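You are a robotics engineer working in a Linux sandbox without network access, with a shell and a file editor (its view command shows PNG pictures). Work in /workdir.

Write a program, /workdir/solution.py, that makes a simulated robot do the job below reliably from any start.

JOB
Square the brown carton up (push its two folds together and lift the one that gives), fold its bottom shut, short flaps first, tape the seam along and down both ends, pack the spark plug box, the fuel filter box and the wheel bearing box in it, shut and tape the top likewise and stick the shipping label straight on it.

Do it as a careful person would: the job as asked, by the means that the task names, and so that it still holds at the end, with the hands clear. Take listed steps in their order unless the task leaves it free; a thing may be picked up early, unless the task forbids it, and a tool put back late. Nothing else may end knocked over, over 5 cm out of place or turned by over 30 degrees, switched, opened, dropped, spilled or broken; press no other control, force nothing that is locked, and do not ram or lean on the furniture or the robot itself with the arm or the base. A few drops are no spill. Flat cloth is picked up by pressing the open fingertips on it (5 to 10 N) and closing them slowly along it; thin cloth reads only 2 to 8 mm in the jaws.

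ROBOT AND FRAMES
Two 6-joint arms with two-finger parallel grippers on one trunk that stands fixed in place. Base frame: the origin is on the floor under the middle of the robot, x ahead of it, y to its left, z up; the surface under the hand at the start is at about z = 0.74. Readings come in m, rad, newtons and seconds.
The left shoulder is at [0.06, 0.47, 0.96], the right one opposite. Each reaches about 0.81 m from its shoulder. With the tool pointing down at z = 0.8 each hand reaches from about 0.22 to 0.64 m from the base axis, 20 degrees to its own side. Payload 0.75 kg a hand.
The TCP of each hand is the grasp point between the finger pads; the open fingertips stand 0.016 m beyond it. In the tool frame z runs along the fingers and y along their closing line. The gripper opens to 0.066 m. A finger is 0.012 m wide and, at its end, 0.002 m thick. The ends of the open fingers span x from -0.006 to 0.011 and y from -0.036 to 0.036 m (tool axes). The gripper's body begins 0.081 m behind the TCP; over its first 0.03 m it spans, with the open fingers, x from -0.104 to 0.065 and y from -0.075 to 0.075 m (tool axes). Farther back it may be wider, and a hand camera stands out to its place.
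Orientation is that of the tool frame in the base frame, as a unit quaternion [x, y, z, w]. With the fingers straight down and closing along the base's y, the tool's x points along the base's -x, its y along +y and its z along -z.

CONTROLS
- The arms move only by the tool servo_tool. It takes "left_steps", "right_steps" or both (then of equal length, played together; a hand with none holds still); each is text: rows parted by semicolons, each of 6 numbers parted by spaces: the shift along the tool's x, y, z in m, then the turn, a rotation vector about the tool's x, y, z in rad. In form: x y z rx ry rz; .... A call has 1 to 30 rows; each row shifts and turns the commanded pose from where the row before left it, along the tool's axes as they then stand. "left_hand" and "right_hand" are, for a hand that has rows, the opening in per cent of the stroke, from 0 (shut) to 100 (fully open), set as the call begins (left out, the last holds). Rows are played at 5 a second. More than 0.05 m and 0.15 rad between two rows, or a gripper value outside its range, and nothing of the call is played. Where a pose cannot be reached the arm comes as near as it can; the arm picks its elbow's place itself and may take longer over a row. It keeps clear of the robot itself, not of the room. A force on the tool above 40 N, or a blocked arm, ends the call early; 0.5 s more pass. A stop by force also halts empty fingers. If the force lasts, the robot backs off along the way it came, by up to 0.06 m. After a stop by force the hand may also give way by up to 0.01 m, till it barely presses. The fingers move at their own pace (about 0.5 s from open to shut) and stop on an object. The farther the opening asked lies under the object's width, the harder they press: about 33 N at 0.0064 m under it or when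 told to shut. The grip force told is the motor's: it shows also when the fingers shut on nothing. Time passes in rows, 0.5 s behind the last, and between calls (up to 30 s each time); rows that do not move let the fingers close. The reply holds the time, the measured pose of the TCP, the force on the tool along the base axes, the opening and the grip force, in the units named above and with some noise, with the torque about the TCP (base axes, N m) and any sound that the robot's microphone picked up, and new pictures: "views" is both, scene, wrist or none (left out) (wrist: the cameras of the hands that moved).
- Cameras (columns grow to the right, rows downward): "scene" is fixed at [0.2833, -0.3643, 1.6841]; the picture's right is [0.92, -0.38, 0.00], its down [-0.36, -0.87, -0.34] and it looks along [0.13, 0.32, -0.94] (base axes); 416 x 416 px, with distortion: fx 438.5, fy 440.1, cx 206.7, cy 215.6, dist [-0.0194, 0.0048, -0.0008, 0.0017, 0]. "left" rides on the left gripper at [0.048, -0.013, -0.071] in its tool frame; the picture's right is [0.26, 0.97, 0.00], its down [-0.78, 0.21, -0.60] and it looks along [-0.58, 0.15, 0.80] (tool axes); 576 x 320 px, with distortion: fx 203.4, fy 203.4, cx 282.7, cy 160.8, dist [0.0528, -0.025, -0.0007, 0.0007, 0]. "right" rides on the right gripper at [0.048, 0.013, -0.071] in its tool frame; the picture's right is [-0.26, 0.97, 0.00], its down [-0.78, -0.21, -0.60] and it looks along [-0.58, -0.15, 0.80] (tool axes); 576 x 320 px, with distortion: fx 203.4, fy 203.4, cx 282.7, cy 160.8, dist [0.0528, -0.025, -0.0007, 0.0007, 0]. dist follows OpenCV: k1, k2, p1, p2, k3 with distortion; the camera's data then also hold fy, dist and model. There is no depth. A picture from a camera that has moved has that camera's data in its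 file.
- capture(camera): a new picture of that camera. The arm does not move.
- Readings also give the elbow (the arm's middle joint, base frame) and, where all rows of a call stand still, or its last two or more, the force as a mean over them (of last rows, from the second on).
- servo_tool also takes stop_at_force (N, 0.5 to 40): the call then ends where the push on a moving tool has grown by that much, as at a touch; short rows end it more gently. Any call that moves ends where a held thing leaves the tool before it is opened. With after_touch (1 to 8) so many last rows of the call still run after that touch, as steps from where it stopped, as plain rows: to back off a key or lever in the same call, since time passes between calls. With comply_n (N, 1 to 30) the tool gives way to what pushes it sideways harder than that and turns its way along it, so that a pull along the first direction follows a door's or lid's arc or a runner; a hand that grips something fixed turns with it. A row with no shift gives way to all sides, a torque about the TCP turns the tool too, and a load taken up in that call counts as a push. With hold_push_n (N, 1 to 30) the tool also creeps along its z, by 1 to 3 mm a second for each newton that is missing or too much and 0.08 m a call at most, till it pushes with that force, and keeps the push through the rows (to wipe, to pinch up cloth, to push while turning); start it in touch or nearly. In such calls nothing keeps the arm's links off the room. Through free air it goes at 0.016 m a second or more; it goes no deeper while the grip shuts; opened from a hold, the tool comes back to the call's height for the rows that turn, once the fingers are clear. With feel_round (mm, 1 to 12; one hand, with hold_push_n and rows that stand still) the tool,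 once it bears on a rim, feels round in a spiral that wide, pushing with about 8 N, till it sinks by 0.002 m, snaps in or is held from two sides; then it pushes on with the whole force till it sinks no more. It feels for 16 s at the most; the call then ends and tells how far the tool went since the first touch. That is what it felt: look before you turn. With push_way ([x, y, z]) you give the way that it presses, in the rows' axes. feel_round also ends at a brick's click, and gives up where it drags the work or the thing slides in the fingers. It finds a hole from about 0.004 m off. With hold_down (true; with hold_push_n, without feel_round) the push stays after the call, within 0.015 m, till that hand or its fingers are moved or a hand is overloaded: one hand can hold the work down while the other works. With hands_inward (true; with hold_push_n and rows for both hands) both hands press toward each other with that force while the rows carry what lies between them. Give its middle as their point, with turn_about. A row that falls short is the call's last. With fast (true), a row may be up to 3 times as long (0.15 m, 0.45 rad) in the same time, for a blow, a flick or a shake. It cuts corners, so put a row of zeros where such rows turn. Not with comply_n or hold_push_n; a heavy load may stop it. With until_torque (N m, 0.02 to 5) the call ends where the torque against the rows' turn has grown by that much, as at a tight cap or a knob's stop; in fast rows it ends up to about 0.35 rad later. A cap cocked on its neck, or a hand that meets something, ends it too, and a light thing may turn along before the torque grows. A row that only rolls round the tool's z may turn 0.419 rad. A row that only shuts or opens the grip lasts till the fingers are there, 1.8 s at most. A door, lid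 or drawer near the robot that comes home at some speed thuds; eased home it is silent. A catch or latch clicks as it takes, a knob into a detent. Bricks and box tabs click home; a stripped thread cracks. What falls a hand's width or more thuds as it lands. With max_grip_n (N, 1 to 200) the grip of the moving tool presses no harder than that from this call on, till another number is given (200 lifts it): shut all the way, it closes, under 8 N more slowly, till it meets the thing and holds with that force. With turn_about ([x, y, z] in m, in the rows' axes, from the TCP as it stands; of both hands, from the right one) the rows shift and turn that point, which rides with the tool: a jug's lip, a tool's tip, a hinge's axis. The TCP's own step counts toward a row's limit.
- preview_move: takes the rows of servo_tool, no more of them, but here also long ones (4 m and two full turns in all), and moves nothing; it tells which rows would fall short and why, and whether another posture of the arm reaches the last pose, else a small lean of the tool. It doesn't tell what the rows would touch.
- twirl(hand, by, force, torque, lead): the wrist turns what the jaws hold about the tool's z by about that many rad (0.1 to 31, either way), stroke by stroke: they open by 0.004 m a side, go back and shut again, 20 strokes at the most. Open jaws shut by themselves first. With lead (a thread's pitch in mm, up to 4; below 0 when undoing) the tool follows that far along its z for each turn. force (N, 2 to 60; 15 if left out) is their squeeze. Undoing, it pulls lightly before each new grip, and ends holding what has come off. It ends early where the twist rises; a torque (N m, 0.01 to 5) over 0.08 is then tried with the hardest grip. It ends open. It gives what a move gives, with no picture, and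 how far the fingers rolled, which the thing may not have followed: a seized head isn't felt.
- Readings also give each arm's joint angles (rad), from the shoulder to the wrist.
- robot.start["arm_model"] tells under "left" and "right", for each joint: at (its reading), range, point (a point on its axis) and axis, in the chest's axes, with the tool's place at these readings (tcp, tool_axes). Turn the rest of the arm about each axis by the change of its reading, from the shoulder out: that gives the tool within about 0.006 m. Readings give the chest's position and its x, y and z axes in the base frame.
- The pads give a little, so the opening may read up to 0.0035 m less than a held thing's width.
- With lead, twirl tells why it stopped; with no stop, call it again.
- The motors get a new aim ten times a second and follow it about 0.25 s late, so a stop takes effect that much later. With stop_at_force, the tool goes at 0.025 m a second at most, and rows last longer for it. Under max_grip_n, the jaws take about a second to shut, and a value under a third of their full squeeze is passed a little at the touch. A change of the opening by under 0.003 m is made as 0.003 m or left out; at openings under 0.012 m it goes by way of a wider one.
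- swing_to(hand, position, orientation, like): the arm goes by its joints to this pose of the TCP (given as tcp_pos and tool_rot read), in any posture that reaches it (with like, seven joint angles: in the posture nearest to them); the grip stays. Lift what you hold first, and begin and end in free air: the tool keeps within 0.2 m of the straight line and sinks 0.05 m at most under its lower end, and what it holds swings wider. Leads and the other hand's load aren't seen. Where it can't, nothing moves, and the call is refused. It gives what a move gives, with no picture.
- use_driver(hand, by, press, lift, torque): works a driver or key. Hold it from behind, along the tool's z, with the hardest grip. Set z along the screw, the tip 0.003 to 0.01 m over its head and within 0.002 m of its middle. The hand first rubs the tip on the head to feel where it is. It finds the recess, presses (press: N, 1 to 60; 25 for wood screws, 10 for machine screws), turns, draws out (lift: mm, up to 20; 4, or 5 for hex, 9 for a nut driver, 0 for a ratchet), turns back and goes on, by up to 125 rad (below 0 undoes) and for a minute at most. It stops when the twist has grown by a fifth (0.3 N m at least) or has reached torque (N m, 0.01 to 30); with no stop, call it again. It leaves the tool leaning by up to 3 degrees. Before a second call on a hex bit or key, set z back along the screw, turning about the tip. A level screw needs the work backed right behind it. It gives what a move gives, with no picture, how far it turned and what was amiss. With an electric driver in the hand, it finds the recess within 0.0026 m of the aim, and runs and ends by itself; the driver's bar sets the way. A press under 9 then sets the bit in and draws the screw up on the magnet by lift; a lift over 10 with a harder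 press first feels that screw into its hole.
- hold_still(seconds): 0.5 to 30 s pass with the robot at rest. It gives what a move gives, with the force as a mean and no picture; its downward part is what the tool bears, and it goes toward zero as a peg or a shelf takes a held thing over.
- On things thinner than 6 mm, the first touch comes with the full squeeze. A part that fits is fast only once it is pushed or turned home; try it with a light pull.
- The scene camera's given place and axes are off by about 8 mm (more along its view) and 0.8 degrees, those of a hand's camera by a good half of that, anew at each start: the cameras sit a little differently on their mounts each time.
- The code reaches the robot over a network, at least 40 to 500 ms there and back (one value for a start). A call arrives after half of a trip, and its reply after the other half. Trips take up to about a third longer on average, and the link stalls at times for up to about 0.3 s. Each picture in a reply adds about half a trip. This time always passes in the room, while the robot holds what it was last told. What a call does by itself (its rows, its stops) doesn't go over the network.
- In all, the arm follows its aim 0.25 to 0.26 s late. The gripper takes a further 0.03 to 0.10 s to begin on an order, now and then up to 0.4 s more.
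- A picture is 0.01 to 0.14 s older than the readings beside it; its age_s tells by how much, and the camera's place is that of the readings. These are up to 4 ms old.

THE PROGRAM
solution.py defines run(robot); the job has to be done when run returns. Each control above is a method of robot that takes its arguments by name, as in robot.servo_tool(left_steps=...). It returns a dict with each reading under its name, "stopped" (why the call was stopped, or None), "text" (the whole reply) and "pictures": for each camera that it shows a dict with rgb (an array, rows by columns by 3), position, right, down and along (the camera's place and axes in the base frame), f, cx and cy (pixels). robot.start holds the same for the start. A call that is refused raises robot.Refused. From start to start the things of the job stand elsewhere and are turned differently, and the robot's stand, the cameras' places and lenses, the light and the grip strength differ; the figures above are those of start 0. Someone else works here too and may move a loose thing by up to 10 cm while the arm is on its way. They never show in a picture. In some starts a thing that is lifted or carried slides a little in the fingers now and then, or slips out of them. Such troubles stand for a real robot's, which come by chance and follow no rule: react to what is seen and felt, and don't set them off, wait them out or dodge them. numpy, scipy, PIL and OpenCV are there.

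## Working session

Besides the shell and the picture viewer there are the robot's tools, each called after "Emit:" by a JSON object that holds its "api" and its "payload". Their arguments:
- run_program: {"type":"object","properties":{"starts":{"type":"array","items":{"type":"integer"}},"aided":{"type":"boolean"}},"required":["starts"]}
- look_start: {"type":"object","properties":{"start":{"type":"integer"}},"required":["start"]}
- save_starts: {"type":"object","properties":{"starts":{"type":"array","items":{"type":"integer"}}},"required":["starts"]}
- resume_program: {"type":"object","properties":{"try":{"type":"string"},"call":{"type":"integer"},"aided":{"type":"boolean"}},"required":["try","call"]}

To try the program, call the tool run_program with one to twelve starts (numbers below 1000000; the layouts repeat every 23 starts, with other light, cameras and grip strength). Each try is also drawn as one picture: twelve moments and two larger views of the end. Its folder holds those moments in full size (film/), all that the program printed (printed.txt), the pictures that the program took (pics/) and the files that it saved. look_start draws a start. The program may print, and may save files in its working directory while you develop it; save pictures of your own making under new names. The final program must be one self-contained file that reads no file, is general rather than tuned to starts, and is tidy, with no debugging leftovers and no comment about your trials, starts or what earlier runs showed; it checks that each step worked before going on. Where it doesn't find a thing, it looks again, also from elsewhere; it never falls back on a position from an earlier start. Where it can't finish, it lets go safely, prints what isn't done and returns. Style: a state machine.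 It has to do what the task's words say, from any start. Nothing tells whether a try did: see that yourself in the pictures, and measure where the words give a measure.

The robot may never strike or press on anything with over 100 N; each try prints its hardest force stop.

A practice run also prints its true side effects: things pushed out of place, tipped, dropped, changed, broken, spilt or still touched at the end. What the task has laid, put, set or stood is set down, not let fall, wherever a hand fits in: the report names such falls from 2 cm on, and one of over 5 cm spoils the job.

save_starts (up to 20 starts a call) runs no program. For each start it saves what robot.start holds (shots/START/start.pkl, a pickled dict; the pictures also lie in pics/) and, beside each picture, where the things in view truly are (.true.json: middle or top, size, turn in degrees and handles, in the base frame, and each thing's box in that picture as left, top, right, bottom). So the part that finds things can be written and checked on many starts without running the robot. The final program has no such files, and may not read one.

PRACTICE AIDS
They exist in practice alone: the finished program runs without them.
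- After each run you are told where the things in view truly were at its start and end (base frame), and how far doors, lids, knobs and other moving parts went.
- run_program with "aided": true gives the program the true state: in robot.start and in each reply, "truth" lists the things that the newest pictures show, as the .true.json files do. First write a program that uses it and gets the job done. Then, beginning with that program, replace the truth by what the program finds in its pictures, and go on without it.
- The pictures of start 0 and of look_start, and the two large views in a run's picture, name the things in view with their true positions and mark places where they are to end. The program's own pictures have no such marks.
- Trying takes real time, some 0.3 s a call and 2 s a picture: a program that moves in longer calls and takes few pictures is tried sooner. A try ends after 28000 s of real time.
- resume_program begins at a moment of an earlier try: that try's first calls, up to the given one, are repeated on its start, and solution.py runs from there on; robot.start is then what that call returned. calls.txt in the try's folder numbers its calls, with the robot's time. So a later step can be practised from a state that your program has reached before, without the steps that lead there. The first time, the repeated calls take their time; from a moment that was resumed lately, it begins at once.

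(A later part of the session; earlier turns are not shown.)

```bash
cd /workdir; cat src/p1_core.py
```

```text
import itertools
import math
from collections import Counter
from functools import cached_property, lru_cache

import cv2
import numpy as np
from scipy.interpolate import make_interp_spline
from scipy.spatial.distance import cdist
from scipy.spatial.transform import Rotation

DEG = math.pi / 180
X, Y, Z = np.eye(3)
DOWN = np.diag([-1.0, 1.0, -1.0])
TABLE = 0.74
BOARD_TOP = TABLE + 0.006
TIP = 0.016                      # fingertips beyond the TCP
STROKE = 0.066
UNCLEAR, MAT, TAN, RED, GREEN, BLUE, ORANGE, WHITE = range(8)      # colours; MAT is that of the table


class Trouble(Exception):
    """A step did not work out."""


class Lost(Trouble):
    """What the fingers held has left them."""


# ---------------------------------------------------------------- geometry

def vec(*a):
    return np.array(a, float)


def unit(v):
    v = np.asarray(v, float)
    return v / np.linalg.norm(v)


def wrap(a, period=2 * math.pi):
    return (a + period / 2) % period - period / 2


def turn(v):
    """Rotation matrix of a rotation vector."""
    return cv2.Rodrigues(np.asarray(v, float).copy())[0]


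def rotvec(R):
    return Rotation.from_matrix(R).as_rotvec()


def rx(a):
    c, s = math.cos(a), math.sin(a)
    return np.array([[1, 0, 0], [0, c, -s], [0, s, c]])


def ry(a):
    c, s = math.cos(a), math.sin(a)
    return np.array([[c, 0, s], [0, 1, 0], [-s, 0, c]])


def rz(a):
    c, s = math.cos(a), math.sin(a)
    return np.array([[c, -s, 0], [s, c, 0], [0, 0, 1]])


def aim(z, x):
    """Rotation whose z is given and whose x lies as near to the given one as it can."""
    z = unit(z)
    x = unit(x - z * (z @ x))
    return np.column_stack([x, np.cross(z, x), z])


class Pose:
    def __init__(self, p=(0, 0, 0), R=None):
        self.p = np.array(p, float)
        self.R = np.eye(3) if R is None else np.array(R, float)

    def __matmul__(self, other):
        if isinstance(other, Pose):
            return Pose(self.p + self.R @ other.p, self.R @ other.R)
        return np.asarray(other, float) @ self.R.T + self.p

    def inv(self):
        return Pose(-self.R.T @ self.p, self.R.T)

    def shifted(self, d):
        return Pose(self.p + d, self.R)

    def back(self, d):
        return self.shifted(-d * self.R[:, 2])

    def toward(self, other, t):
        return Pose(self.p + t * (other.p - self.p), self.R @ turn(t * rotvec(self.R.T @ other.R)))

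    def gap(self, other):
        return np.linalg.norm(other.p - self.p), np.linalg.norm(rotvec(self.R.T @ other.R))

    @property
    def yaw(self):
        return math.atan2(self.R[1, 0], self.R[0, 0])


def nudge(v):
    return Pose(v[:3], turn(v[3:6]))


def flat(x, y, yaw, z=0.0):
    return Pose((x, y, z), rz(yaw))


def tip_at(p, R):
    """Pose of the TCP that puts the middle of the fingertips at p."""
    return Pose(p, R).back(TIP)


def lattice(low, high, step=0.02):
    axes = [np.linspace(a, b, math.ceil((b - a) / step) + 1) for a, b in zip(low, high)]
    return np.stack(np.meshgrid(*axes, indexing="ij"), -1).reshape(-1, 3)


def finger_points(width):
    """Points on the edges of both fingers, in the tool frame."""
    return np.array([(x, side * (width / 2 + y), TIP - 0.071 * t)
                     for t in np.linspace(0, 1, 8) for side in (1, -1)
                     for x in (-0.002 - 0.022 * t, 0.010 + 0.02 * t) for y in (0, 0.002 + 0.025 * t)])


HAND_BODY = np.vstack([lattice((-0.03, -0.075, -0.105), (0.03, 0.075, -0.075)),
                       lattice((0.04, -0.027, -0.09), (0.064, 0.027, -0.066)),
                       lattice((-0.11, -0.022, -0.14), (-0.06, 0.022, -0.09)),
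                       lattice((-0.033, -0.033, -0.23), (0.033, 0.033, -0.105), 0.033)])


# ---------------------------------------------------------------- arms

class Arm:
    """Kinematics of one arm, with the errors that the survey finds in its readings."""

    LIMITS = np.array([[-3.054, 3.054], [-1.815, 1.2217], [0.2, 3.106],
                       [-3.054, 3.054], [-1.83, 2.199], [-3.054, 3.054]])
    UPPER, FORE, HAND = vec(0.0596, 0, 0.3), 0.3, 0.1998
    SOFTNESS = vec(0.38, 0.205, 0.17, 0.68, 0.3, 3.5) * DEG        # per N m
    push = np.zeros(3)                                             # force that is to be exerted ...
    probe = TIP * Z                                                # ... by this point of the tool frame
    load = (0.0, np.zeros(3))                                      # mass and centre of what the hand carries

    def __init__(self, name):
        self.name = name
        self.side = 1 if name == "left" else -1
        self.shoulder = vec(0.06, 0.47 * self.side, 0.96)
        self.errors = np.zeros(18)        # joint zeros, place of the base, seat of the camera
        self.q = self.goal = self.sent = None
        self.width = STROKE
        self.drift = np.zeros(6)          # what the model of sag and friction misses
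        self.slack = np.zeros(6)          # side of its friction that each joint rests on
        self.seat = None                  # pose of the hand's camera in the tool frame
        self.held = None                  # the thing in the fingers

    def chain(self, q):
        """Nominal tool pose, and a point and the direction of each joint's axis."""
        s = -self.side
        R0 = rz(s * q[0])
        R1 = R0 @ ry(q[1])
        R2 = R1 @ ry(q[2])
        R3 = R2 @ rz(s * q[3])
        R4 = R3 @ ry(q[4])
        elbow = self.shoulder + R1 @ self.UPPER
        wrist = elbow + R2[:, 2] * self.FORE
        tool = Pose(wrist + R4[:, 2] * self.HAND, R4 @ rz(s * q[5]))
        points = np.array([self.shoulder, self.shoulder, elbow, wrist, wrist, wrist])
        axes = np.array([s * Z, R0[:, 1], R0[:, 1], s * R2[:, 2], R3[:, 1], s * R4[:, 2]])
        return tool, points, axes

    def base(self, errors):
        R = turn(errors[9:12])
        return Pose(self.shoulder + errors[6:9] - R @ self.shoulder, R)

    def fk(self, q, errors=None):
        errors = self.errors if errors is None else errors
        return self.base(errors) @ self.chain(q + errors[:6])[0]

    @property
    def wrist(self):
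        """The way that the wrist is bent: 1 or -1."""
        return 1 if self.goal is None or self.goal[4] > 0 else -1

    def ik(self, pose, wrist=None):
        """Joint readings that put the tool at the pose, or None."""
        q = self.solve(self.base(self.errors).inv() @ pose, wrist or self.wrist)
        return None if q is None else q - self.errors[:6]

    def solve(self, pose, wrist):
        s = -self.side
        w = pose.p - pose.R[:, 2] * self.HAND - self.shoulder
        upper, crook = np.linalg.norm(self.UPPER), math.atan2(self.UPPER[0], self.UPPER[2])
        c = (w @ w - upper ** 2 - self.FORE ** 2) / (2 * upper * self.FORE)
        if abs(c) > 1:
            return None
        bend, swing = math.acos(c), math.atan2(w[1], w[0])
        lean = (math.atan2(math.hypot(w[0], w[1]), w[2]) - crook
                - math.atan2(self.FORE * math.sin(bend), upper + self.FORE * c))
        M = (rz(swing) @ ry(lean + bend + crook)).T @ pose.R
        return vec(s * swing, lean, bend + crook, s * math.atan2(wrist * M[1, 2], wrist * M[0, 2]),
                   wrist * math.acos(min(1.0, max(-1.0, M[2, 2]))), s * math.atan2(wrist * M[2, 1], -wrist * M[2, 0]))

    def room(self, pose, wrist=None):
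        """Angle left before the nearest joint stop or a straight wrist; below 0 if the pose is out of reach."""
        q = self.ik(pose, wrist)
        if q is None:
            return -1.0
        return min(abs(q[4]) - 0.12, *(q - self.LIMITS[:, 0]), *(self.LIMITS[:, 1] - q))

    def posture(self, pose, wrist):
        if self.room(pose, wrist) < 0:
            raise Trouble(f"the {self.name} arm cannot reach {pose.p.round(3)}")
        return self.ik(pose, wrist)

    def bulk(self, q, width=None):
        """Points on the hand and its load, then on the axis of the forearm, with the radius at each."""
        tool, joints, _ = self.chain(q + self.errors[:6])
        hand = np.vstack([HAND_BODY, finger_points(self.width if width is None else width)]
                         + ([self.held.hold @ self.held.cloud] if self.held else []))
        points = self.base(self.errors) @ np.vstack([tool @ hand, np.linspace(joints[2], joints[3], 10)])
        return points, np.r_[np.zeros(len(hand)), np.full(10, 0.035)]

    def give(self, q):
        """Sag and friction band of each joint, in rad."""
        tool, points, axes = self.chain(q)
        elbow, wrist = points[2], points[3]
        load = np.zeros(6)
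        for mass, centre, borne in ((0.8, 0.3 * self.shoulder + 0.7 * elbow, 2),
                                    (0.73, 0.38 * elbow + 0.62 * wrist, 3),
                                    (0.72, wrist + tool.R @ vec(-0.01, 0, 0.069), 6)):
            moments = np.cross(centre - points[:borne], -9.81 * mass * Z)
            load[:borne] += (moments * axes[:borne]).sum(1)
        sag = vec(0, 0.205, 0.103, 0.8, 0.7, 0) * DEG * load
        for point, force in ((self.probe, self.push), (self.load[1], 9.81 * self.load[0] * Z)):
            sag -= self.SOFTNESS * (np.cross(tool @ point - points, force) * axes).sum(1)
        return sag, vec(0.18, 0.68 + 0.07 * abs(load[1]), 0.5, 0.17, 0.3, 0.27) * DEG

    def command(self, q):
        """Nominal pose to ask for, so that the joints come to rest at q."""
        self.slack = np.clip(self.slack + (q - self.goal) / (0.25 * DEG), -1, 1)
        self.goal = q
        sag, band = self.give(q)
        return self.chain(q - sag + band * self.slack + self.drift)[0]

    @property
    def pose(self):
        return self.fk(self.q)

    @property
    def target(self):
        return self.fk(self.goal)

    @property
    def miss(self):
        return self.pose.gap(self.target)[0]


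# ---------------------------------------------------------------- cameras

class View:
    """One picture with the pose of its camera."""

    def __init__(self, picture, arm=None, cast=(0, 0, 0)):
        self.rgb = np.asarray(picture["rgb"])
        self.cast = cast                  # of brightness, red against green and green against blue, as logarithms
        self.focal = vec(picture["f"], picture.get("fy", picture["f"]))
        self.centre = vec(picture["cx"], picture["cy"])
        self.dist = np.asarray(picture.get("dist", np.zeros(5)), float)
        u, _, v = np.linalg.svd(np.column_stack([picture[k] for k in ("right", "down", "along")]))
        self.told = self.pose = Pose(picture["position"], u @ v)
        self.arm = arm
        if arm is not None:
            self.q, self.width = arm.q.copy(), arm.width
            self.seat = arm.seat = arm.chain(self.q)[0].inv() @ self.told

    def placed(self, errors):
        if self.arm is None:
            return self.told @ nudge(errors)
        return self.arm.fk(self.q, errors) @ self.seat @ nudge(errors[12:])

    def project(self, points):
        """Pixels of the points; those behind or far beside the camera land outside the picture."""
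        local = (np.asarray(points, float).reshape(-1, 3) - self.pose.p) @ self.pose.R
        x, y = (local[:, :2] / np.maximum(local[:, 2:], 1e-4)).T
        r2 = np.minimum(x * x + y * y, 3.0)
        k1, k2, p1, p2, k3 = self.dist
        gain = 1 + r2 * (k1 + r2 * (k2 + r2 * k3))
        uv = np.column_stack([x * gain + 2 * p1 * x * y + p2 * (r2 + 2 * x * x),
                              y * gain + 2 * p2 * x * y + p1 * (r2 + 2 * y * y)])
        uv[local[:, 2] < 0.005] = -1e4
        return np.clip(uv * self.focal + self.centre, -1e4, 1e4)

    def sights(self, uv):
        """Unit rays through the pixels, in the camera's frame."""
        K = np.array([[self.focal[0], 0, self.centre[0]], [0, self.focal[1], self.centre[1]], [0, 0, 1]])
        n = cv2.undistortPoints(np.asarray(uv, float).reshape(-1, 1, 2), K, self.dist).reshape(-1, 2)
        rays = np.column_stack([n, np.ones(len(n))])
        return rays / np.linalg.norm(rays, axis=1, keepdims=True)

    def on_level(self, uv, z):
        rays = self.sights(uv) @ self.pose.R.T
        return self.pose.p + rays * ((z - self.pose.p[2]) / rays[:, 2:])

    def shows(self, uv, margin=3):
        return ((uv > margin) & (uv < vec(*self.rgb.shape[1::-1]) - margin)).all(-1)

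    @cached_property
    def smooth(self):
        return cv2.GaussianBlur(self.rgb.astype(np.float32), (0, 0), 1.0) + 4

    @property
    def tints(self):
        """Logarithms of the brightness and of the ratios of red to green and of green to blue."""
        r, g, b = np.moveaxis(np.log(self.smooth), 2, 0)
        return np.stack([g, r - g, g - b], -1) - np.float32(self.cast)

    @cached_property
    def colours(self):
        light, rg, gb = np.moveaxis(self.tints, 2, 0)
        tests = {RED: (rg > 0.45) & (rg > gb + 0.25), ORANGE: (rg > 0.15) & (gb > 0.75),
                 GREEN: (rg < -0.33) & (gb > 0.15), BLUE: (rg < -0.15) & (gb < -0.25),
                 TAN: (rg > 0.03) & (gb > 0.15), MAT: (rg < -0.075) & (abs(gb - 0.09) < 0.17) & (light > 3.8),
                 WHITE: (abs(rg) < 0.09) & (abs(gb) < 0.14) & (light > 4.85)}
        return (np.select(list(tests.values()), list(tests)) * (light > 3.4)).astype(np.uint8)

    @cached_property
    def slopes(self):
        """Slopes of the three colour channels, along the rows and down the columns."""
        return [cv2.Sobel(np.log(self.smooth + 30), cv2.CV_32F, i, 1 - i) / 8 for i in (1, 0)]


def pick(image, uv, how=cv2.INTER_LINEAR):
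    """What the image holds at the pixels, which come as rows of pixels."""
    uv = uv.astype(np.float32)
    return cv2.remap(image, uv[..., 0], uv[..., 1], how)


# ---------------------------------------------------------------- motion

class Body:
    """Moves the arms along paths of true tool poses and takes pictures."""

    ROW = 0.2

    def __init__(self, robot):
        self.robot = robot
        self.left, self.right = Arm("left"), Arm("right")
        self.arms = {"left": self.left, "right": self.right}
        self.scene_errors = np.zeros(6)
        self.casts = {camera: np.zeros(3) for camera in ("scene", "left", "right")}
        self.heard = []
        self.read(robot.start)
        for arm in self.arms.values():
            self.reset(arm)

    def read(self, reply):
        for line in reply.get("text", "").splitlines():
            if line.startswith("heard:"):
                self.heard += [sound.strip() for sound in line[6:].split(",")]
        for name, arm in self.arms.items():
            if name + "_tcp_pos" not in reply:
                continue
            arm.width = float(reply[name + "_grip_width"])
            arm.force = np.array(reply[name + "_ft_force"], float)
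            arm.q = np.delete(np.array(reply[name + "_joint angles"], float), 2)
        return reply

    def call(self, control, **arguments):
        try:
            return self.read(getattr(self.robot, control)(**arguments))
        except self.robot.Refused as refusal:
            raise Trouble(f"{control} was refused: {refusal}")

    @staticmethod
    def reset(arm):
        arm.drift, arm.slack, arm.push = np.zeros(6), np.zeros(6), np.zeros(3)
        arm.goal = arm.q.copy()
        arm.sent = arm.command(arm.goal)

    def look(self, camera):
        picture = self.call("capture", camera=camera)
        picture = picture["pictures"][camera] if "pictures" in picture else picture
        view = View(picture, self.arms.get(camera), self.casts[camera])
        view.pose = view.placed(self.scene_errors if view.arm is None else view.arm.errors)
        return view

    def swing(self, arm, q):
        """Goes by the joints, in free air. This also fixes where the commanded pose is."""
        arm.goal = arm.q.copy()
        asked = arm.command(q)
        try:
            reply = self.call("swing_to", hand=arm.name, position=asked.p.tolist(),
                              orientation=Rotation.from_matrix(asked.R).as_quat().tolist(),
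                              like=np.insert(q, 2, 0.0).tolist())
        except Trouble:
            self.reset(arm)
            raise
        arm.sent = asked
        self.check(reply, [arm])

    def check(self, reply, arms):
        if reply.get("stopped"):
            for arm in arms:
                self.reset(arm)
            raise (Lost if "left the tool" in reply["stopped"] else Trouble)(f"the move was stopped: {reply['stopped']}")

    def play(self, joints, push=None, **options):
        """Plays rows of joint readings; joints maps each moving arm to its rows, push to its force at their end or at each."""
        count = len(next(iter(joints.values())))
        ramps = {arm: force if np.ndim(force) == 2 else np.linspace(arm.push, force, count + 1)[1:]
                 for arm, force in (push or {}).items()}
        joints = {**{arm: [arm.goal] * count for arm in ramps}, **joints}
        rows = {arm: [] for arm in joints}
        for n, stations in enumerate(zip(*joints.values())):
            steps = {}
            for arm, q in zip(joints, stations):
                if arm in ramps:
                    arm.push = ramps[arm][n]
                asked = arm.command(q)
                steps[arm], arm.sent = arm.sent.inv() @ asked, asked
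            gaps = np.array([Pose().gap(step) for step in steps.values()])
            parts = max(1, math.ceil((gaps / (0.049, 0.148)).max()))
            for arm, step in steps.items():
                spin = rotvec(step.R) / parts
                rows[arm] += [np.r_[turn(-i * spin) @ step.p / parts, spin] for i in range(parts)]
        for first in range(0, len(next(iter(rows.values()))), 30):
            texts = {arm.name + "_steps": "; ".join(" ".join(f"{v:.6f}" for v in row) for row in part[first:first + 30])
                     for arm, part in rows.items()}
            self.check(self.call("servo_tool", views="none", **texts, **options), joints)

    def move(self, paths, speed=0.12, spin=0.5, push=None, **options):
        """Follows straight lines through the poses; paths maps each moving arm to as many of them."""
        paths = {arm: [path] if isinstance(path, Pose) else list(path) for arm, path in paths.items()}
        joints = {arm: [] for arm in paths}
        last = {arm: arm.target for arm in paths}
        arrivals = [0]
        for goals in zip(*paths.values()):
            gaps = [last[arm].gap(goal) for arm, goal in zip(paths, goals)]
            count = max(1, *(math.ceil(max(d / speed, a / spin) / self.ROW - 1e-6) for d, a in gaps))
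            for arm, goal in zip(paths, goals):
                for i in range(1, count + 1):
                    pose = last[arm].toward(goal, i / count)
                    q = arm.ik(pose)
                    if arm.room(pose) < 0 or abs(q - (joints[arm] or [arm.goal])[-1]).max() > 1.0:
                        raise Trouble(f"the {arm.name} arm cannot follow a path near {pose.p.round(3)}")
                    joints[arm].append(q)
                last[arm] = goal
            arrivals.append(arrivals[-1] + count)
        push = {arm: force if np.ndim(force) == 1 else make_interp_spline(arrivals, [arm.push, *force], 1)(
            np.arange(arrivals[-1]) + 1) for arm, force in (push or {}).items()}
        self.play(joints, push, **options)

    def follow(self, arms, grip, stations, **options):
        """Moves through the poses, and exerts the forces, that grip gives for an arm's side and each station."""
        plans = {arm: [grip(arm.side, *station) for station in stations] for arm in arms}
        self.move({arm: [pose for pose, _ in plan] for arm, plan in plans.items()},
                  push={arm: [force for _, force in plan] for arm, plan in plans.items()}, **options)

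    @staticmethod
    def expect(arms, within, trouble):
        """Checks that the hands have got to where they were sent."""
        if any(arm.miss > within for arm in arms):
            raise Trouble(trouble)

    def pause(self, seconds):
        self.call("hold_still", seconds=seconds)

    def sweep(self, routes, **options):
        """Goes straight through joint space; routes maps each moving arm to the postures it passes."""
        for arm in routes:
            arm.drift = np.zeros(6)
        self.play(self.paced(routes), **options)

    def paced(self, routes):
        """As many rows of joint readings for each arm, from where it is through the postures of its route."""
        timed = {}
        for arm, route in routes.items():
            stops = [arm.goal, *np.reshape(route, (-1, 6))]
            fine = np.vstack([arm.goal] + [np.linspace(a, b, 13)[1:] for a, b in zip(stops, stops[1:])])
            poses = [arm.fk(q) for q in fine]
            gaps = np.column_stack([[a.gap(b) for a, b in zip(poses, poses[1:])], abs(np.diff(fine, axis=0)).max(1)])
            paces = (0.14, 0.5, 0.9) if arm.held else (0.22, 0.68, 1.2)
            timed[arm] = np.r_[0, np.cumsum((gaps / paces).max(1) + 1e-6)], fine
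        count = math.ceil(max(times[-1] for times, _ in timed.values()) / self.ROW)
        return {arm: make_interp_spline(times, fine, 1)(np.linspace(0, times[-1], count + 1)[1:])
                for arm, (times, fine) in timed.items()}

    def settle(self, *arms, within=0.0015, tries=3):
        """Takes up what sag and friction have left, in free air."""
        self.expect(arms, 0.011, "a hand is held up by something")
        for _ in range(tries):
            off = [arm for arm in arms if arm.miss > within]
            if not off:
                return
            for arm in off:
                miss = arm.goal - arm.q
                far = abs(miss) > 0.12 * DEG
                onward = far & (np.sign(miss) * arm.slack > 0.5)
                arm.drift += np.where(onward, 1.0, 0.6 * far) * miss
                arm.slack = np.where(far, np.sign(miss), arm.slack)
            self.play({arm: [arm.goal] for arm in off})

    def press(self, push, rows=4):
        """Changes the force that the fingertips exert where they are."""
        for arm, force in push.items():
            before, sag = arm.push, arm.give(arm.goal)[0]
            arm.push = force
            arm.slack = np.clip(arm.slack + (sag - arm.give(arm.goal)[0]) / (0.25 * DEG), -1, 1)
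            arm.push = before
        self.play({arm: [arm.goal] * rows for arm in push}, push)

    def grip(self, arm, width, force=200):
        """Sets the opening and waits for the fingers."""
        self.play({arm: [arm.goal] * 3}, max_grip_n=force,
                  **{arm.name + "_hand": float(np.clip(100 * width / STROKE, 0, 100))})
```

```bash
cd /workdir; cat src/p3_sight.py src/p4_things.py
```

```text
# ---------------------------------------------------------------- models of things, and finding them in pictures

@lru_cache
def prism(sides):
    """Normals of the faces of a unit prism about z, and its edges: both ends and both faces."""
    angles = np.arange(sides) * 2 * math.pi / sides
    normals = np.vstack([[rz(a) @ X for a in angles], Z, -Z])
    corners = [rz(a) @ vec(1, math.tan(math.pi / sides), 0) for a in angles]
    edges = [edge for i, c in enumerate(corners) for edge in (
        (c - Z, c + Z, i, (i + 1) % sides), (corners[i - 1] + Z, c + Z, i, sides), (corners[i - 1] - Z, c - Z, i, sides + 1))]
    return (normals, *(np.array(column) for column in zip(*edges)))


class Solid:
    """A box, or a cylinder about its z, and the colours that it shows, the main one first."""

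    def __init__(self, frame, half, colours=(), sides=4):
        self.frame, self.half, self.colours, self.sides = frame, np.asarray(half, float), colours, sides

    def placed(self, pose):
        return Solid(pose @ self.frame, self.half, self.colours, self.sides)

    def distance(self, points):
        local = abs(self.frame.inv() @ points)
        if self.sides > 4:
            local[..., 0], local[..., 1] = np.hypot(local[..., 0], local[..., 1]), 0
        out = local - self.half
        return np.linalg.norm(np.maximum(out, 0), axis=-1) + np.minimum(out.max(-1), 0)

    def points(self, step):
        """Points all over the solid."""
        half = self.half * (0.7, 0.7, 1) if self.sides > 4 else self.half
        return self.frame @ lattice(-half, half, step)

    def hides(self, eye, points):
        normals = prism(self.sides)[0]
        start, end = ((self.frame.inv() @ p) / self.half @ normals.T for p in (eye, points))
        with np.errstate(divide="ignore", invalid="ignore"):
            reach = (1 - start) / (end - start)
        enters, leaves = np.where(end < start, reach, 0).max(1), np.where(end >= start, reach, 1).min(1)
        return (leaves - np.maximum(enters, 0)) * np.linalg.norm(points - eye, axis=1) > 0.0015

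    def contour(self, eye, step):
        """Points of the outline as seen from the eye, and the way it runs there, in the solid's frame."""
        normals, start, end, first, second = prism(self.sides)
        facing = normals @ ((self.frame.inv() @ eye) / self.half) > 1
        rim = facing[first] != facing[second]
        start, run = start[rim] * self.half, (end - start)[rim] * self.half
        length = np.linalg.norm(run, axis=1)
        counts = np.round(length / step).astype(int)
        which = np.repeat(np.arange(len(run)), counts)
        shares = (np.arange(len(which)) - (counts.cumsum() - counts)[which] + 0.5) / counts[which]
        return start[which] + run[which] * shares[:, None], (run / length[:, None])[which]


class Thing:
    """Something on the table or in a hand: solids in a frame that may be found anew."""

    spread = (0.02, 0.02, 0, 0, 0, 0.1)       # how far it may be off along and about each axis, then in its shape

    def __init__(self, name, parts, pose=None, step=0.005):
        self.name, self.fixed, self.pose, self.step = name, parts, pose or Pose(), step
        self.shape = np.zeros(0)
        self.hold = None                      # its pose in the frame of the tool that carries it

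    def parts(self, shape):
        return self.fixed

    def moved(self, change, frame):
        """Pose and shape after a shift and turn in the frame and a change of the shape."""
        return frame @ nudge(change) @ frame.inv() @ self.pose, self.shape + change[6:]

    def built(self, pose, shape):
        return [part.placed(pose) for part in self.parts(shape)]

    @property
    def solids(self):
        return self.built(self.pose, self.shape)

    @property
    def middle(self):
        return np.mean([solid.frame.p for solid in self.solids], axis=0)

    @cached_property
    def cloud(self):
        return np.vstack([part.points(0.025) for part in self.parts(self.shape)])


class Outline:
    """Points on the visible outlines of solids in one view, with the edges that lie near each."""

    def __init__(self, view, solids, screens, step, reach, only=None):
        eye = view.pose.p
        chosen = [i for i, solid in enumerate(solids) if solid.colours and only in (None, i)]
        rims = [solids[i].contour(eye, step) for i in chosen]
        self.view, self.owner = view, np.repeat(chosen, [len(rim[0]) for rim in rims])
        self.local, runs = (np.vstack(part) for part in zip(*rims))
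        points = self.points(solids)
        uv = view.project(points)
        along = view.project(self.points(solids, 0.001 * runs)) - uv
        seen = view.shows(uv) & (np.linalg.norm(along, axis=1) > 0.1)
        for solid in solids + screens:
            seen[seen] = ~solid.hides(eye, points[seen])
        inward = view.project(self.points(solids, -0.01 * self.local))[seen] - uv[seen]
        self.owner, self.local, self.uv, along = self.owner[seen], self.local[seen], uv[seen], along[seen]
        along /= np.linalg.norm(along, axis=1, keepdims=True)
        self.out = along[:, ::-1] * (1, -1)
        self.out *= -np.sign((self.out * inward).sum(1))[:, None]
        self.places = self.weights = np.zeros((0, 1))
        self.clear = np.zeros(0, bool)
        if seen.any():
            self.search(solids, along, reach)

    def points(self, solids, shift=0.0):
        turns, places = (np.array([getattr(s.frame, part) for s in solids])[self.owner] for part in "Rp")
        return np.einsum("nij,nj->ni", turns, self.local + shift) + places

    def search(self, solids, along, reach):
        steps = np.arange(-reach - 3, reach + 4)
        line = self.uv[:, None] + self.out[:, None] * steps[:, None]
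        slopes = np.stack([pick(image, line) for image in self.view.slopes], -1)
        across, lengthwise = (np.linalg.norm(np.einsum("nscd,nd->nsc", slopes, way), axis=2) for way in (self.out, along))
        before, peak, after = across[:, 2:-4], across[:, 3:-3], across[:, 4:-2]
        colours = pick(self.view.colours, line, cv2.INTER_NEAREST)
        own = np.array([np.isin(np.arange(8), solid.colours) for solid in solids])[self.owner[:, None], colours]
        strength = np.clip((peak - 2 * lengthwise[:, 3:-3] - 0.01) / 0.05, 0, 1) * (peak > before) * (peak >= after)
        self.weights = (strength * own[:, :-6] * np.where(own[:, 6:], 0.5, 1.0)
                        * np.where(colours[:, 6:] == UNCLEAR, 0.3, 1.0))
        self.places = steps[3:-3] + 0.5 * (before - after) / np.minimum(before - 2 * peak + after, -1e-9) * (strength > 0)
        self.clear = (colours[:, [reach, reach + 6]] != UNCLEAR).all(1)

    def pull(self, blur):
        """How surely each point has an edge within about so many pixels, and how far out that lies."""
        odds = self.weights * np.exp(-0.5 * (self.places / blur) ** 2)
        total = odds.sum(1)
        return total / (total + 0.2), (odds * self.places).sum(1) / (total + 1e-9)


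def refine(thing, views, screens, spread, frame, blur=6.0):
    """Fits a thing's outline to the edges in the views; spread tells how far each figure may be off in the frame.

    Returns the share of the outline that has an edge, and the number of its points in clear view.
    """
    spread = np.r_[spread, np.zeros(6 + len(thing.shape) - len(spread))]
    free, change = np.nonzero(spread)[0], np.zeros(len(spread))
    for blur in np.geomspace(max(blur, 1000 * thing.step), 1.2, 11):
        solids = thing.built(*thing.moved(change, frame))
        varied = [thing.built(*thing.moved(change + 1e-4 * np.eye(len(spread))[i], frame)) for i in free]
        H, g = np.diag(spread[free] ** -2.0), -change[free] / spread[free] ** 2
        found = count = 0
        for view in views:
            line = Outline(view, solids, screens, thing.step, math.ceil(2.5 * blur))
            if not len(line.uv):
                continue
            sure, offset = line.pull(blur)
            J = np.column_stack([((view.project(line.points(s)) - line.uv) * line.out).sum(1) for s in varied]) / 1e-4
            H += J.T @ (J * sure[:, None]) * 0.1 / blur
            g += J.T @ (sure * offset) * 0.1 / blur
            found, count = found + (sure[line.clear] > 0.4).sum(), count + line.clear.sum()
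        change[free] += np.linalg.solve(H, g) * (1.5 if blur > 2 else 1.0)
    thing.pose, thing.shape = thing.moved(change, frame)
    return found / max(count, 1), count


def votes(solids, views, step, poses, against=1.0):
    """For each pose, how well the colours in the views agree with the solids standing there: -1 to 1."""
    turns, places = np.array([pose.R for pose in poses]), np.array([pose.p for pose in poses])
    total, count = np.zeros(len(poses)), 0
    for solid in solids:
        if not solid.colours:
            continue
        worth = np.float32([0, -1, -1, -0.3, -0.3, -0.3, -0.3, -0.3]) * against
        worth[list(solid.colours[1:])], worth[solid.colours[0]] = 0, 1
        inner = Solid(solid.frame, np.maximum(solid.half - 0.003, 0), sides=solid.sides).points(step)
        points = np.einsum("pij,nj->pni", turns, inner) + places[:, None]
        for view in views:
            total += worth[pick(view.colours, view.project(points).reshape(len(poses), -1, 2), cv2.INTER_NEAREST)].sum(1)
            count += len(inner)
    return total / count


def seek(thing, views, reach, swing):
    """Puts a thing where its colours are, within a reach and a turn about the upright from where it was."""
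    rng = np.random.default_rng(0)
    parts, span = thing.parts(thing.shape), vec(reach, reach, swing)
    trials = rng.uniform(-span, span, (2500, 3))
    for against, blur in ((0, 0.15), (0.3, 0.08), (1, 0.04), (1, 0.02), (1, 0.0)):
        poses = [Pose(thing.pose.p + (x, y, 0), rz(yaw) @ thing.pose.R) for x, y, yaw in trials]
        best = np.argsort(-votes(parts, views, 5 * thing.step, poses, against))[:15]
        trials = np.vstack([trials[best], np.repeat(trials[best], 25, 0) + rng.normal(0, blur * span, (375, 3))])
    thing.pose = poses[best[0]]


# ---------------------------------------------------------------- the things of the job

CARD = (TAN, ORANGE, WHITE)
END, SIDE, SHEET = 0.1115, 0.077, 0.00175        # middles of the carton's end and side walls; half the card's thickness
SHORT_HINGE, LONG_HINGE, FLAP = 0.0465, 0.0505, 0.075
LID = LONG_HINGE + SHEET                         # outer face of the shut long flaps
NEAR, FAR, LEFT, RIGHT = range(1, 5)             # where the upper flaps' angles stand in the carton's shape


class Carton(Thing):
    """The squared carton: x runs along the seam, z toward the end that is being worked on.

    Its shape is the shear, then the inward angles of the four upper and of the four lower flaps.
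    """

    def __init__(self, pose):
        super().__init__("carton", None, pose, 0.008)
        self.shape = np.zeros(9)

    def parts(self, shape):
        shear = shape[0]
        across = SIDE * (rz(shear) @ Y)
        walls = ((-END * X, math.pi + shear, SIDE, SHORT_HINGE), (END * X, shear, SIDE, SHORT_HINGE),
                 (across, math.pi / 2, END, LONG_HINGE), (-across, -math.pi / 2, END, LONG_HINGE))
        walls = [(Pose(middle, rz(yaw)), width, hinge) for middle, yaw, width, hinge in walls]
        parts = [Solid(wall, (SHEET, width + SHEET, hinge), CARD) for wall, width, hinge in walls]
        for up, angles in ((1, shape[1:5]), (-1, shape[5:])):
            for (wall, width, hinge), angle in zip(walls, angles):
                frame = wall @ Pose(up * hinge * Z, ry(-up * angle)) @ Pose(up * FLAP / 2 * Z)
                parts.append(Solid(frame, (SHEET, width - 0.0045, FLAP / 2), CARD))
        return parts

    def stood(self, place, pitch):
        """Its pose when it is tipped about its y by the pitch and just touches the table at the place."""
        R = place.R @ ry(pitch * DEG)
        depth = -min((part.points(1.0) @ R[2]).min() for part in self.parts(self.shape))
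        return Pose((*place.p[:2], TABLE + depth), R)


def make_tube(crease):
    """The opened carton as it springs back while it lies on an end wall that starts from this crease."""
    rise = 74 * DEG
    tube = Carton(crease @ Pose(END * (rx(rise) @ Y) - SIDE * Y + SHEET * Z, rx(rise - 90 * DEG) @ ry(-90 * DEG)))
    tube.shape[0] = rise - 90 * DEG
    return tube


def make_flat_carton(place):
    return Thing("flat carton", [Solid(Pose(0.0055 * Z), (0.1245, 0.1825, 0.004), CARD)], flat(*place, TABLE), 0.012)


def make_box(name, size, colours):
    return Thing(name, [Solid(Pose(), vec(*size) / 2, colours)], Pose((0, 0, BOARD_TOP + size[2] / 2)), 0.003)


def make_gun():
    """The tape gun: its frame lies in the roller, x away from the handle, y toward the roll, z along the roller."""
    parts = [Solid(Pose((-0.2295, 0.033, 0)), (0.0645, 0.0103, 0.016), (RED,)),
             Solid(Pose((-0.106, 0.06, 0)), (0.036, 0.036, 0.0245), (RED,), 24),
             Solid(Pose((-0.106, 0.06, 0)), (0.053, 0.053, 0.024), (ORANGE, RED), 24),
             Solid(flat(-0.033, 0.034, -61 * DEG), (0.045, 0.0003, 0.024), (ORANGE, TAN)),
             Solid(Pose(), (0.012, 0.012, 0.027), sides=12),
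             Solid(Pose((-0.124, 0.047, -0.0275)), (0.054, 0.029, 0.0015)),
             Solid(flat(-0.045, 0.028, -32 * DEG, -0.0275), (0.05, 0.016, 0.0015))]
    return Thing("tape gun", parts, Pose((0, 0, BOARD_TOP + 0.029)), 0.004)


def make_label():
    return Thing("label", [Solid(Pose(), (0.057, 0.038, 0.0002), (WHITE,))], Pose((0, 0, BOARD_TOP + 0.075)), 0.005)


def make_leaflet():
    """The leaflet on its stand; its frame lies in its lower edge."""
    sheet = Pose(R=ry(30 * DEG)) @ Pose(0.152 * Z)
    return Thing("leaflet", [Solid(sheet, (0.001, 0.21, 0.152), (WHITE, TAN))], Pose((0, 0, TABLE)), 0.015)


def block(name, place, size):
    """A plain box that stands at the place and only has to be kept clear of."""
    return Thing(name, [Solid(Pose(size[2] / 2 * Z), vec(*size) / 2)], place)
```

```bash
cd /workdir; cat src/p5_cell.py src/p6_grips.py
```

```text
# ---------------------------------------------------------------- free moves and looks

EYES_FAR = ((-0.10, 0.26, 0.22), (0.06, 0.27, 0.22), (-0.2, 0.14, 0.25))
EYES_NEAR = ((-0.07, -0.03, 0.17), (0.03, -0.08, 0.18), (-0.12, 0.06, 0.24))


class Cell(Body):
    """The robot with a model of what stands round it. It plans free moves and keeps track of things."""

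    MARGIN = 0.02

    def __init__(self, robot):
        super().__init__(robot)
        self.both = (self.left, self.right)
        self.table = block("table", flat(0.7, 0, 0, TABLE - 0.1), (0.9, 1.6, 0.1))
        self.things = [self.table, block("stand", flat(0, 0, 0, TABLE), (0.34, 1.4, 0.095))]
        self.things += [block("shoulder", Pose(arm.shoulder - (0.03, 0, 0.13)), (0.17, 0.17, 0.2)) for arm in self.both]

    def obstacles(self, *spared):
        return [solid for thing in self.things if thing not in spared and not thing.hold for solid in thing.solids]

    @staticmethod
    def clearance(arm, postures, solids, width=None):
        """Distance between the arm and the nearest solid, in each posture."""
        bulks = [arm.bulk(q, width) for q in postures]
        points, radii = np.array([bulk[0] for bulk in bulks]), bulks[0][1]
        least = np.full(len(points), 0.1)
        for solid in solids:
            near = (solid.distance(points[:, ::7]) - radii[::7]).min(1) < least + 0.06
            if near.any():
                least[near] = np.minimum(least[near], (solid.distance(points[near]) - radii).min(1))
        return least

    def apart(self, postures):
        """Distance between the two arms in each row; postures maps the arms that move to as many rows."""
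        count = len(next(iter(postures.values())))
        gaps = []
        for pair in zip(*(postures.get(arm, [arm.goal] * count) for arm in self.both)):
            (a, ra), (b, rb) = (arm.bulk(q) for arm, q in zip(self.both, pair))
            gaps.append((cdist(a, b) - ra[:, None] - rb).min() if a[:, 1].min() - b[:, 1].max() < 0.1 else 0.1)
        return np.array(gaps)

    def route(self, arm, goal, alone):
        """Postures that lead the arm to the goal through free air, or None. Alone, it also avoids the other arm."""
        solids = self.obstacles()

        def free(postures):
            gaps = self.clearance(arm, postures, solids)
            return np.minimum(gaps, self.apart({arm: postures}) - 0.015) if alone else gaps

        def ways_out(q):
            pose, wrist = arm.fk(q), 1 if q[4] > 0 else -1
            home = unit((arm.shoulder - pose.p) * (1, 1, 0))
            poses = [pose.back(0.07)] + [pose.shifted(up * Z + out * home) for up, out in
                                         ((0.07, 0), (0.05, 0.07), (0.13, 0.03), (0.12, 0.12), (0.2, 0.08))]
            return [[]] + [[arm.ik(p, wrist)] for p in poses if arm.room(p, wrist) > 0.03]

        needed = min(self.MARGIN, *(free([arm.goal, goal]) - 0.002))
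        checked = {}

        def passable(a, b):
            key = a.tobytes() + b.tobytes()
            if key not in checked:
                count = 2 + int(max(abs(b - a).max() / 0.15, abs(b - a)[:3].max() / 0.04))
                checked[key] = free(np.linspace(a, b, count)).min() >= needed
            return checked[key]

        middles = ([], [REST], [np.r_[REST[:3], goal[3:]]], [np.r_[REST[:3], arm.goal[3:]], np.r_[REST[:3], goal[3:]]])
        routes = [[arm.goal, *a, *m, *b, goal] for a in ways_out(arm.goal) for m in middles for b in ways_out(goal)]
        routes.sort(key=lambda stops: (abs(np.diff(stops, axis=0)) * (3, 3, 3, 1, 1, 1)).max(1).sum() + 0.1 * len(stops))
        return next((stops[1:] for stops in routes if all(map(passable, stops, stops[1:]))), None)

    def travel(self, goals, **options):
        """Brings arms to postures through free air, together where they keep clear of each other."""
        routes = {arm: self.route(arm, q, len(goals) == 1) for arm, q in goals.items()}
        if None in routes.values():
            raise Trouble("no free way was found for an arm")
        if len(goals) > 1:
            gaps = self.apart(self.paced(routes))
            if gaps.min() < min(0.035, gaps[0] - 0.003, gaps[-1] - 0.003):
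                self.travel({self.left: REST})
                for arm in (self.right, self.left):
                    self.travel({arm: goals[arm]}, **{k: v for k, v in options.items() if k.startswith(arm.name)})
                return
        self.sweep(routes, **options)
        for arm, q in goals.items():
            if abs(arm.q - q).max() > 0.2:
                self.swing(arm, q)

    @staticmethod
    def take(arm, thing, hold):
        arm.held, thing.hold = thing, hold

    @staticmethod
    def leave(arm, place):
        arm.held.pose, arm.held.hold = place, None
        arm.held, arm.load, arm.probe = None, Arm.load, Arm.probe

    def anchor(self, *arms):
        for arm in arms:
            arm.drift = np.zeros(6)
            self.swing(arm, arm.goal)

    def vantage(self, arm, eye, target, other):
        """The nearest free posture that puts the hand's camera at the eye and the target above its fingers, or None.

        If the other arm is about to move, other maps it to its goal.
        """
        postures = []
        for roll, wrist in itertools.product(np.arange(0, 360, 20) * DEG, (1, -1)):
            pose = Pose(eye, aim(target - eye, vec(1, 0.01, 0.02)) @ rz(roll) @ rx(-0.25)) @ arm.seat.inv()
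            if arm.room(pose, wrist) > 0.15:
                postures.append(arm.ik(pose, wrist))
        postures.sort(key=lambda q: abs(q - arm.goal).max())
        solids = self.obstacles()
        return next((q for q in postures if self.clearance(arm, [q], solids)[0] > 0.035
                     and self.apart({a: [goal] for a, goal in {**other, arm: q}.items()})[0] > 0.045), None)

    def views(self, *arms):
        """Pictures from the scene camera and from these hands."""
        return [self.look(camera) for camera in ["scene"] + [arm.name for arm in arms]]

    def look_at(self, target, offset, arms):
        """Pictures of a place; the offset tells where the left camera stands from it, and is mirrored for the right."""
        goals = {}
        for arm in arms:
            q = self.vantage(arm, target + np.multiply(offset, (1, arm.side, 1)), target, goals)
            if q is not None:
                goals[arm] = q
        if goals:
            self.travel(goals)
        return self.views(*goals)

    def fit(self, thing, views):
        """Fits a thing to the views and tells whether they show it there. If not, it stays as it was thought to be."""
        before = thing.pose, thing.shape
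        share, count = refine(thing, views, self.obstacles(thing, self.table), thing.spread, Pose(thing.pose.p))
        if count >= 25 and share > 0.45:
            return True
        thing.pose, thing.shape = before
        return False

    def gauge(self, arm, spread):
        """Looks how the thing in a hand sits between the fingers."""
        thing = arm.held
        thing.pose = arm.pose @ thing.hold
        refine(thing, self.views(arm), self.obstacles(self.table), spread, arm.pose.back(-0.01), 12.0)
        thing.hold = arm.pose.inv() @ thing.pose

    def spot(self, thing, views, reach, swing):
        """Searches the views for a thing, round the place where it was thought to be."""
        before = thing.pose
        seek(thing, views, reach, swing)
        if self.fit(thing, views):
            return True
        thing.pose = before
        return False

    def find(self, thing, arms, reach=0.13, swing=0.7):
        """Looks at a thing, from one side after the other until it is found. Returns the views that show it."""
        for offset in EYES_FAR if thing.step > 0.006 else EYES_NEAR:
            views = self.look_at(thing.middle, offset, arms)
            if self.fit(thing, views) or self.spot(thing, views, reach, swing):
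                return views
        raise Trouble(f"the {thing.name} was not found")

    def approach(self, thing, poses, wrist, **options):
        """Brings hands to poses that hang on where a thing is, and follows it if it has been moved meanwhile."""
        for _ in range(4):
            goals = {arm: arm.posture(pose, wrist) for arm, pose in poses().items()}
            self.travel(goals, **options)
            self.anchor(*goals)
            self.settle(*goals)
            before = thing.pose
            if not self.fit(thing, self.views(*goals)):
                self.find(thing, list(goals))
            elif np.less(before.gap(thing.pose), (0.008, 0.08)).all():
                return
        raise Trouble(f"the {thing.name} is not where it was seen")


# ---------------------------------------------------------------- where the hands go; angles in degrees
# A function that takes a side (1 left, -1 right) gives the tool's pose and the force that it exerts there.

def sin(degrees):
    return math.sin(degrees * DEG)


def cos(degrees):
    return math.cos(degrees * DEG)


def slant(heading, tilt):
    """Fingers that point down and are tilted toward the heading."""
    return rz(heading * DEG) @ ry(-tilt * DEG) @ DOWN


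def corner_at(point, R, x=0.004):
    """Tool pose that puts the fingertips at the point; x picks their far edge (-0.002), middle or camera edge (0.01)."""
    return Pose(point - R @ vec(x, 0, TIP), R)


def resting(point, R, normal=Z):
    """Tool pose whose fingertips rest on a surface at the point."""
    return corner_at(point + normal * (abs(normal @ R) @ (0.006, 0.001, 0)), R)


def fork(side, frame, y, z, tilt, force=0.0, down=0.0):
    """Open fingers that stand against a fold of the carton."""
    pose = corner_at(vec(0, y, max(z, 0.012 * sin(tilt))), slant(-90 * side, tilt), -0.002)
    return frame @ pose, -side * force * frame.R[:, 1] - down * Z


def forks_on_folds(side, frame, opening, rise, crease, left_tilt, right_tilt, force, low):
    """The tube stands on a crease, is opened so far, and its long lower wall has risen so far from the table."""
    spread, lifted = 0.0025 * sin(opening / 2), opening - rise
    if side > 0:
        return fork(1, frame, crease + 0.22 * cos(rise) + spread, 0.22 * sin(rise) + 0.001 - low, left_tilt, force,
                    (3 + force / 4) * (rise < 1))
    return fork(-1, frame, crease - 0.148 * cos(lifted) - spread, max(0.15 * sin(lifted) - 0.001 - low, 0.011),
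                right_tilt, force)


def dragging(side, frame, lift=0.0, force=0.0, goal=None):
    """Open fingers on top of the flat carton, which they draw toward the goal."""
    point = vec(0, side * 0.11, 0.007 + lift)
    draw = unit(goal @ point - frame @ point) if goal else np.zeros(3)
    return frame @ resting(point, slant(-90 * side, 15)), force * (0.4 * draw - Z)


def skew(side, K):
    """How far the right hand stays behind the carton's turn, to spare its reach."""
    return -0.7 * math.atan2(-K.R[0, 1], K.R[1, 1]) if side < 0 else 0.0


def palm(side, K, lean, force=0.0, out=0.0):
    """Fingertips against a long wall; they grip the card only while they point no more than a little downward."""
    normal, above = K.R @ (side * Y), K.R @ ry(lean * DEG) @ Z
    tilt = math.asin(min(sin(25), 0.2 / max(0.01, above[2]))) / DEG
    R = rz(skew(side, K)) @ aim(-(normal * cos(tilt) + above * sin(tilt)), -above)
    return tip_at(K.p + normal * (SIDE + 0.0015 + out + 0.002 * sin(tilt)), R), -force * normal


def splaying(side, K, angle, load=1.0):
    """Shut fingers that bend a long flap outward."""
    radius, tilt = 0.058, np.interp(angle, (30, 115), (33, 18 if side > 0 else 33))
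    way, normal = vec(0, side * sin(angle), cos(angle)), vec(0, -side * cos(angle), sin(angle))
    gap = SHEET + (FLAP - radius) * max(0.0, math.tan((tilt + 16 - angle) * DEG))
    point = vec(0, side * SIDE, LONG_HINGE) + radius * way + gap * normal
    return K @ corner_at(point, slant(-90 * side + skew(side, K) / DEG, tilt), 0.01), -load * 0.25 / radius * K.R @ normal


def folding_short(side, K, angle, load=1.0):
    """Shut fingers that fold a short flap inward: the left hand the far one.

    The hands lean away from each other, and are turned so that the fingers' tapered sides do not shear the carton.
    """
    radius, lean = np.interp(angle, (20, 60, 90, 146), (0.058, 0.041, 0.037, 0.04)), np.interp(angle, (0, 50, 110, 140), (0, 6, 6, 0))
    way, normal = vec(-side * sin(angle), 0, cos(angle)), vec(side * cos(angle), 0, sin(angle))
    gap = SHEET + (FLAP - radius) * math.tan(max(0, 18 - angle) * DEG) + 0.002 * abs(cos(angle))
    point = vec(side * END, 0, SHORT_HINGE) + radius * way + gap * normal
    R = ry(side * lean * DEG) @ slant(-90 * side - 7, np.interp(angle, (20, 120), (28, 11)))
    return K @ corner_at(point, R, 0.01), -load * 0.22 / radius * K.R @ normal


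def folding_long(side, K, angle, load=1.0, out=0.0):
    """Shut fingers that fold a long flap inward. At first they slide toward its hinge, which holds the carton down."""
    radius = np.interp(angle, (-65, -18, 10), (0.064, 0.059, 0.056))
    way, normal = vec(0, -side * sin(angle), cos(angle)), vec(0, side * cos(angle), sin(angle))
    R = slant(-78 - K.yaw / DEG, 45) if side > 0 else slant(57, 50)
    gap = SHEET + (FLAP - radius) * math.tan(max(0, -18 - angle) * DEG)
    point = vec(0.03, side * (SIDE + out), LONG_HINGE) + radius * way + gap * normal
    steep = max(angle, 15)
    push = vec(0, side * cos(steep), sin(steep))
    return K @ resting(point, R, push), -load * 0.25 / radius * K.R @ push


def straddling(K, y=0.0, lift=0.0):
    """The right hand's open fingers across the seam, one on each long flap; the one on the left flap may be lifted."""
    R = slant(57, 50)
    across = unit(np.cross(R[:, 1] * np.sign(R[0, 1]), Z))
    return K @ resting(vec(0.03, y, LID + lift / 2), turn(-across * lift / STROKE) @ R)


def holding_side(K):
    """The right hand's open fingers on the right long flap, clear of the tape."""
    return K @ resting(vec(-0.02, -0.06, LID), slant(90, 50))


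GUN_MASS, GUN_CENTRE = 0.38, vec(-0.115, 0.05, 0)
GUN_GRIP = tip_at(vec(-0.19, 0.033, -0.014), DOWN @ rz(math.pi))       # the tool's pose in the gun's frame
ROLLER = 0.012


def about(point, R):
    return Pose(point - R @ point, R)


def grasping(G):
    """Fingers round the handle of the gun that lies at G, a little rolled to keep the forearm off its stop."""
    return (G @ about(vec(0, 0.033, 0), rx(-10 * DEG)) @ GUN_GRIP).shifted(-0.001 * Z)


def rolled(G, angle, lift=0.0):
    """The gun that lay at G, rolled up onto the rim of its roll, and turned there to spare the wrist."""
    rim, swing = vec(-0.106, 0.113, -0.027), max(0.0, 14 * DEG - G.yaw) * np.clip((angle - 30) / 55, 0, 1)
    return (G @ about(rim, rz(swing) @ rx(-angle * DEG))).shifted(lift * Z)


def gun_over(K, x, z, lean):
    """The gun with its roller across the seam, and its handle leaning from the upright toward the far end."""
    return K @ Pose((x, 0, z), ry(lean * DEG) @ np.column_stack([-Z, -X, Y]))


def taping(hold, K, x, z, lean, forward=0.0, up=0.0):
    """The tool's pose that puts the roller there while it exerts these forces; the wrist's roll gives under them."""
    G, force = gun_over(K, x, z, lean), K.R @ vec(forward, 0, up)
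    tool = G @ hold.inv()
    twist = (np.cross(G.p - tool.p, force) + np.cross(G @ GUN_CENTRE - tool.p, 9.81 * GUN_MASS * Z)) @ tool.R[:, 2]
    return tool @ Pose(R=rz(2.5 * DEG * twist)), force


def pinching(B, height, heading, lean, along):
    """Fingers round the top of a box whose middle is at B."""
    return B @ Pose(R=rz(heading * DEG)) @ corner_at(vec(along, 0, height / 2 - 0.011), slant(0, lean))


def nipping(F, x, z, y=0.0):
    """Fingers above and below a label whose frame is F; its x points to its free end."""
    return F @ corner_at(vec(x, y, z), ry(22 * DEG) @ aim(X, Y))
```

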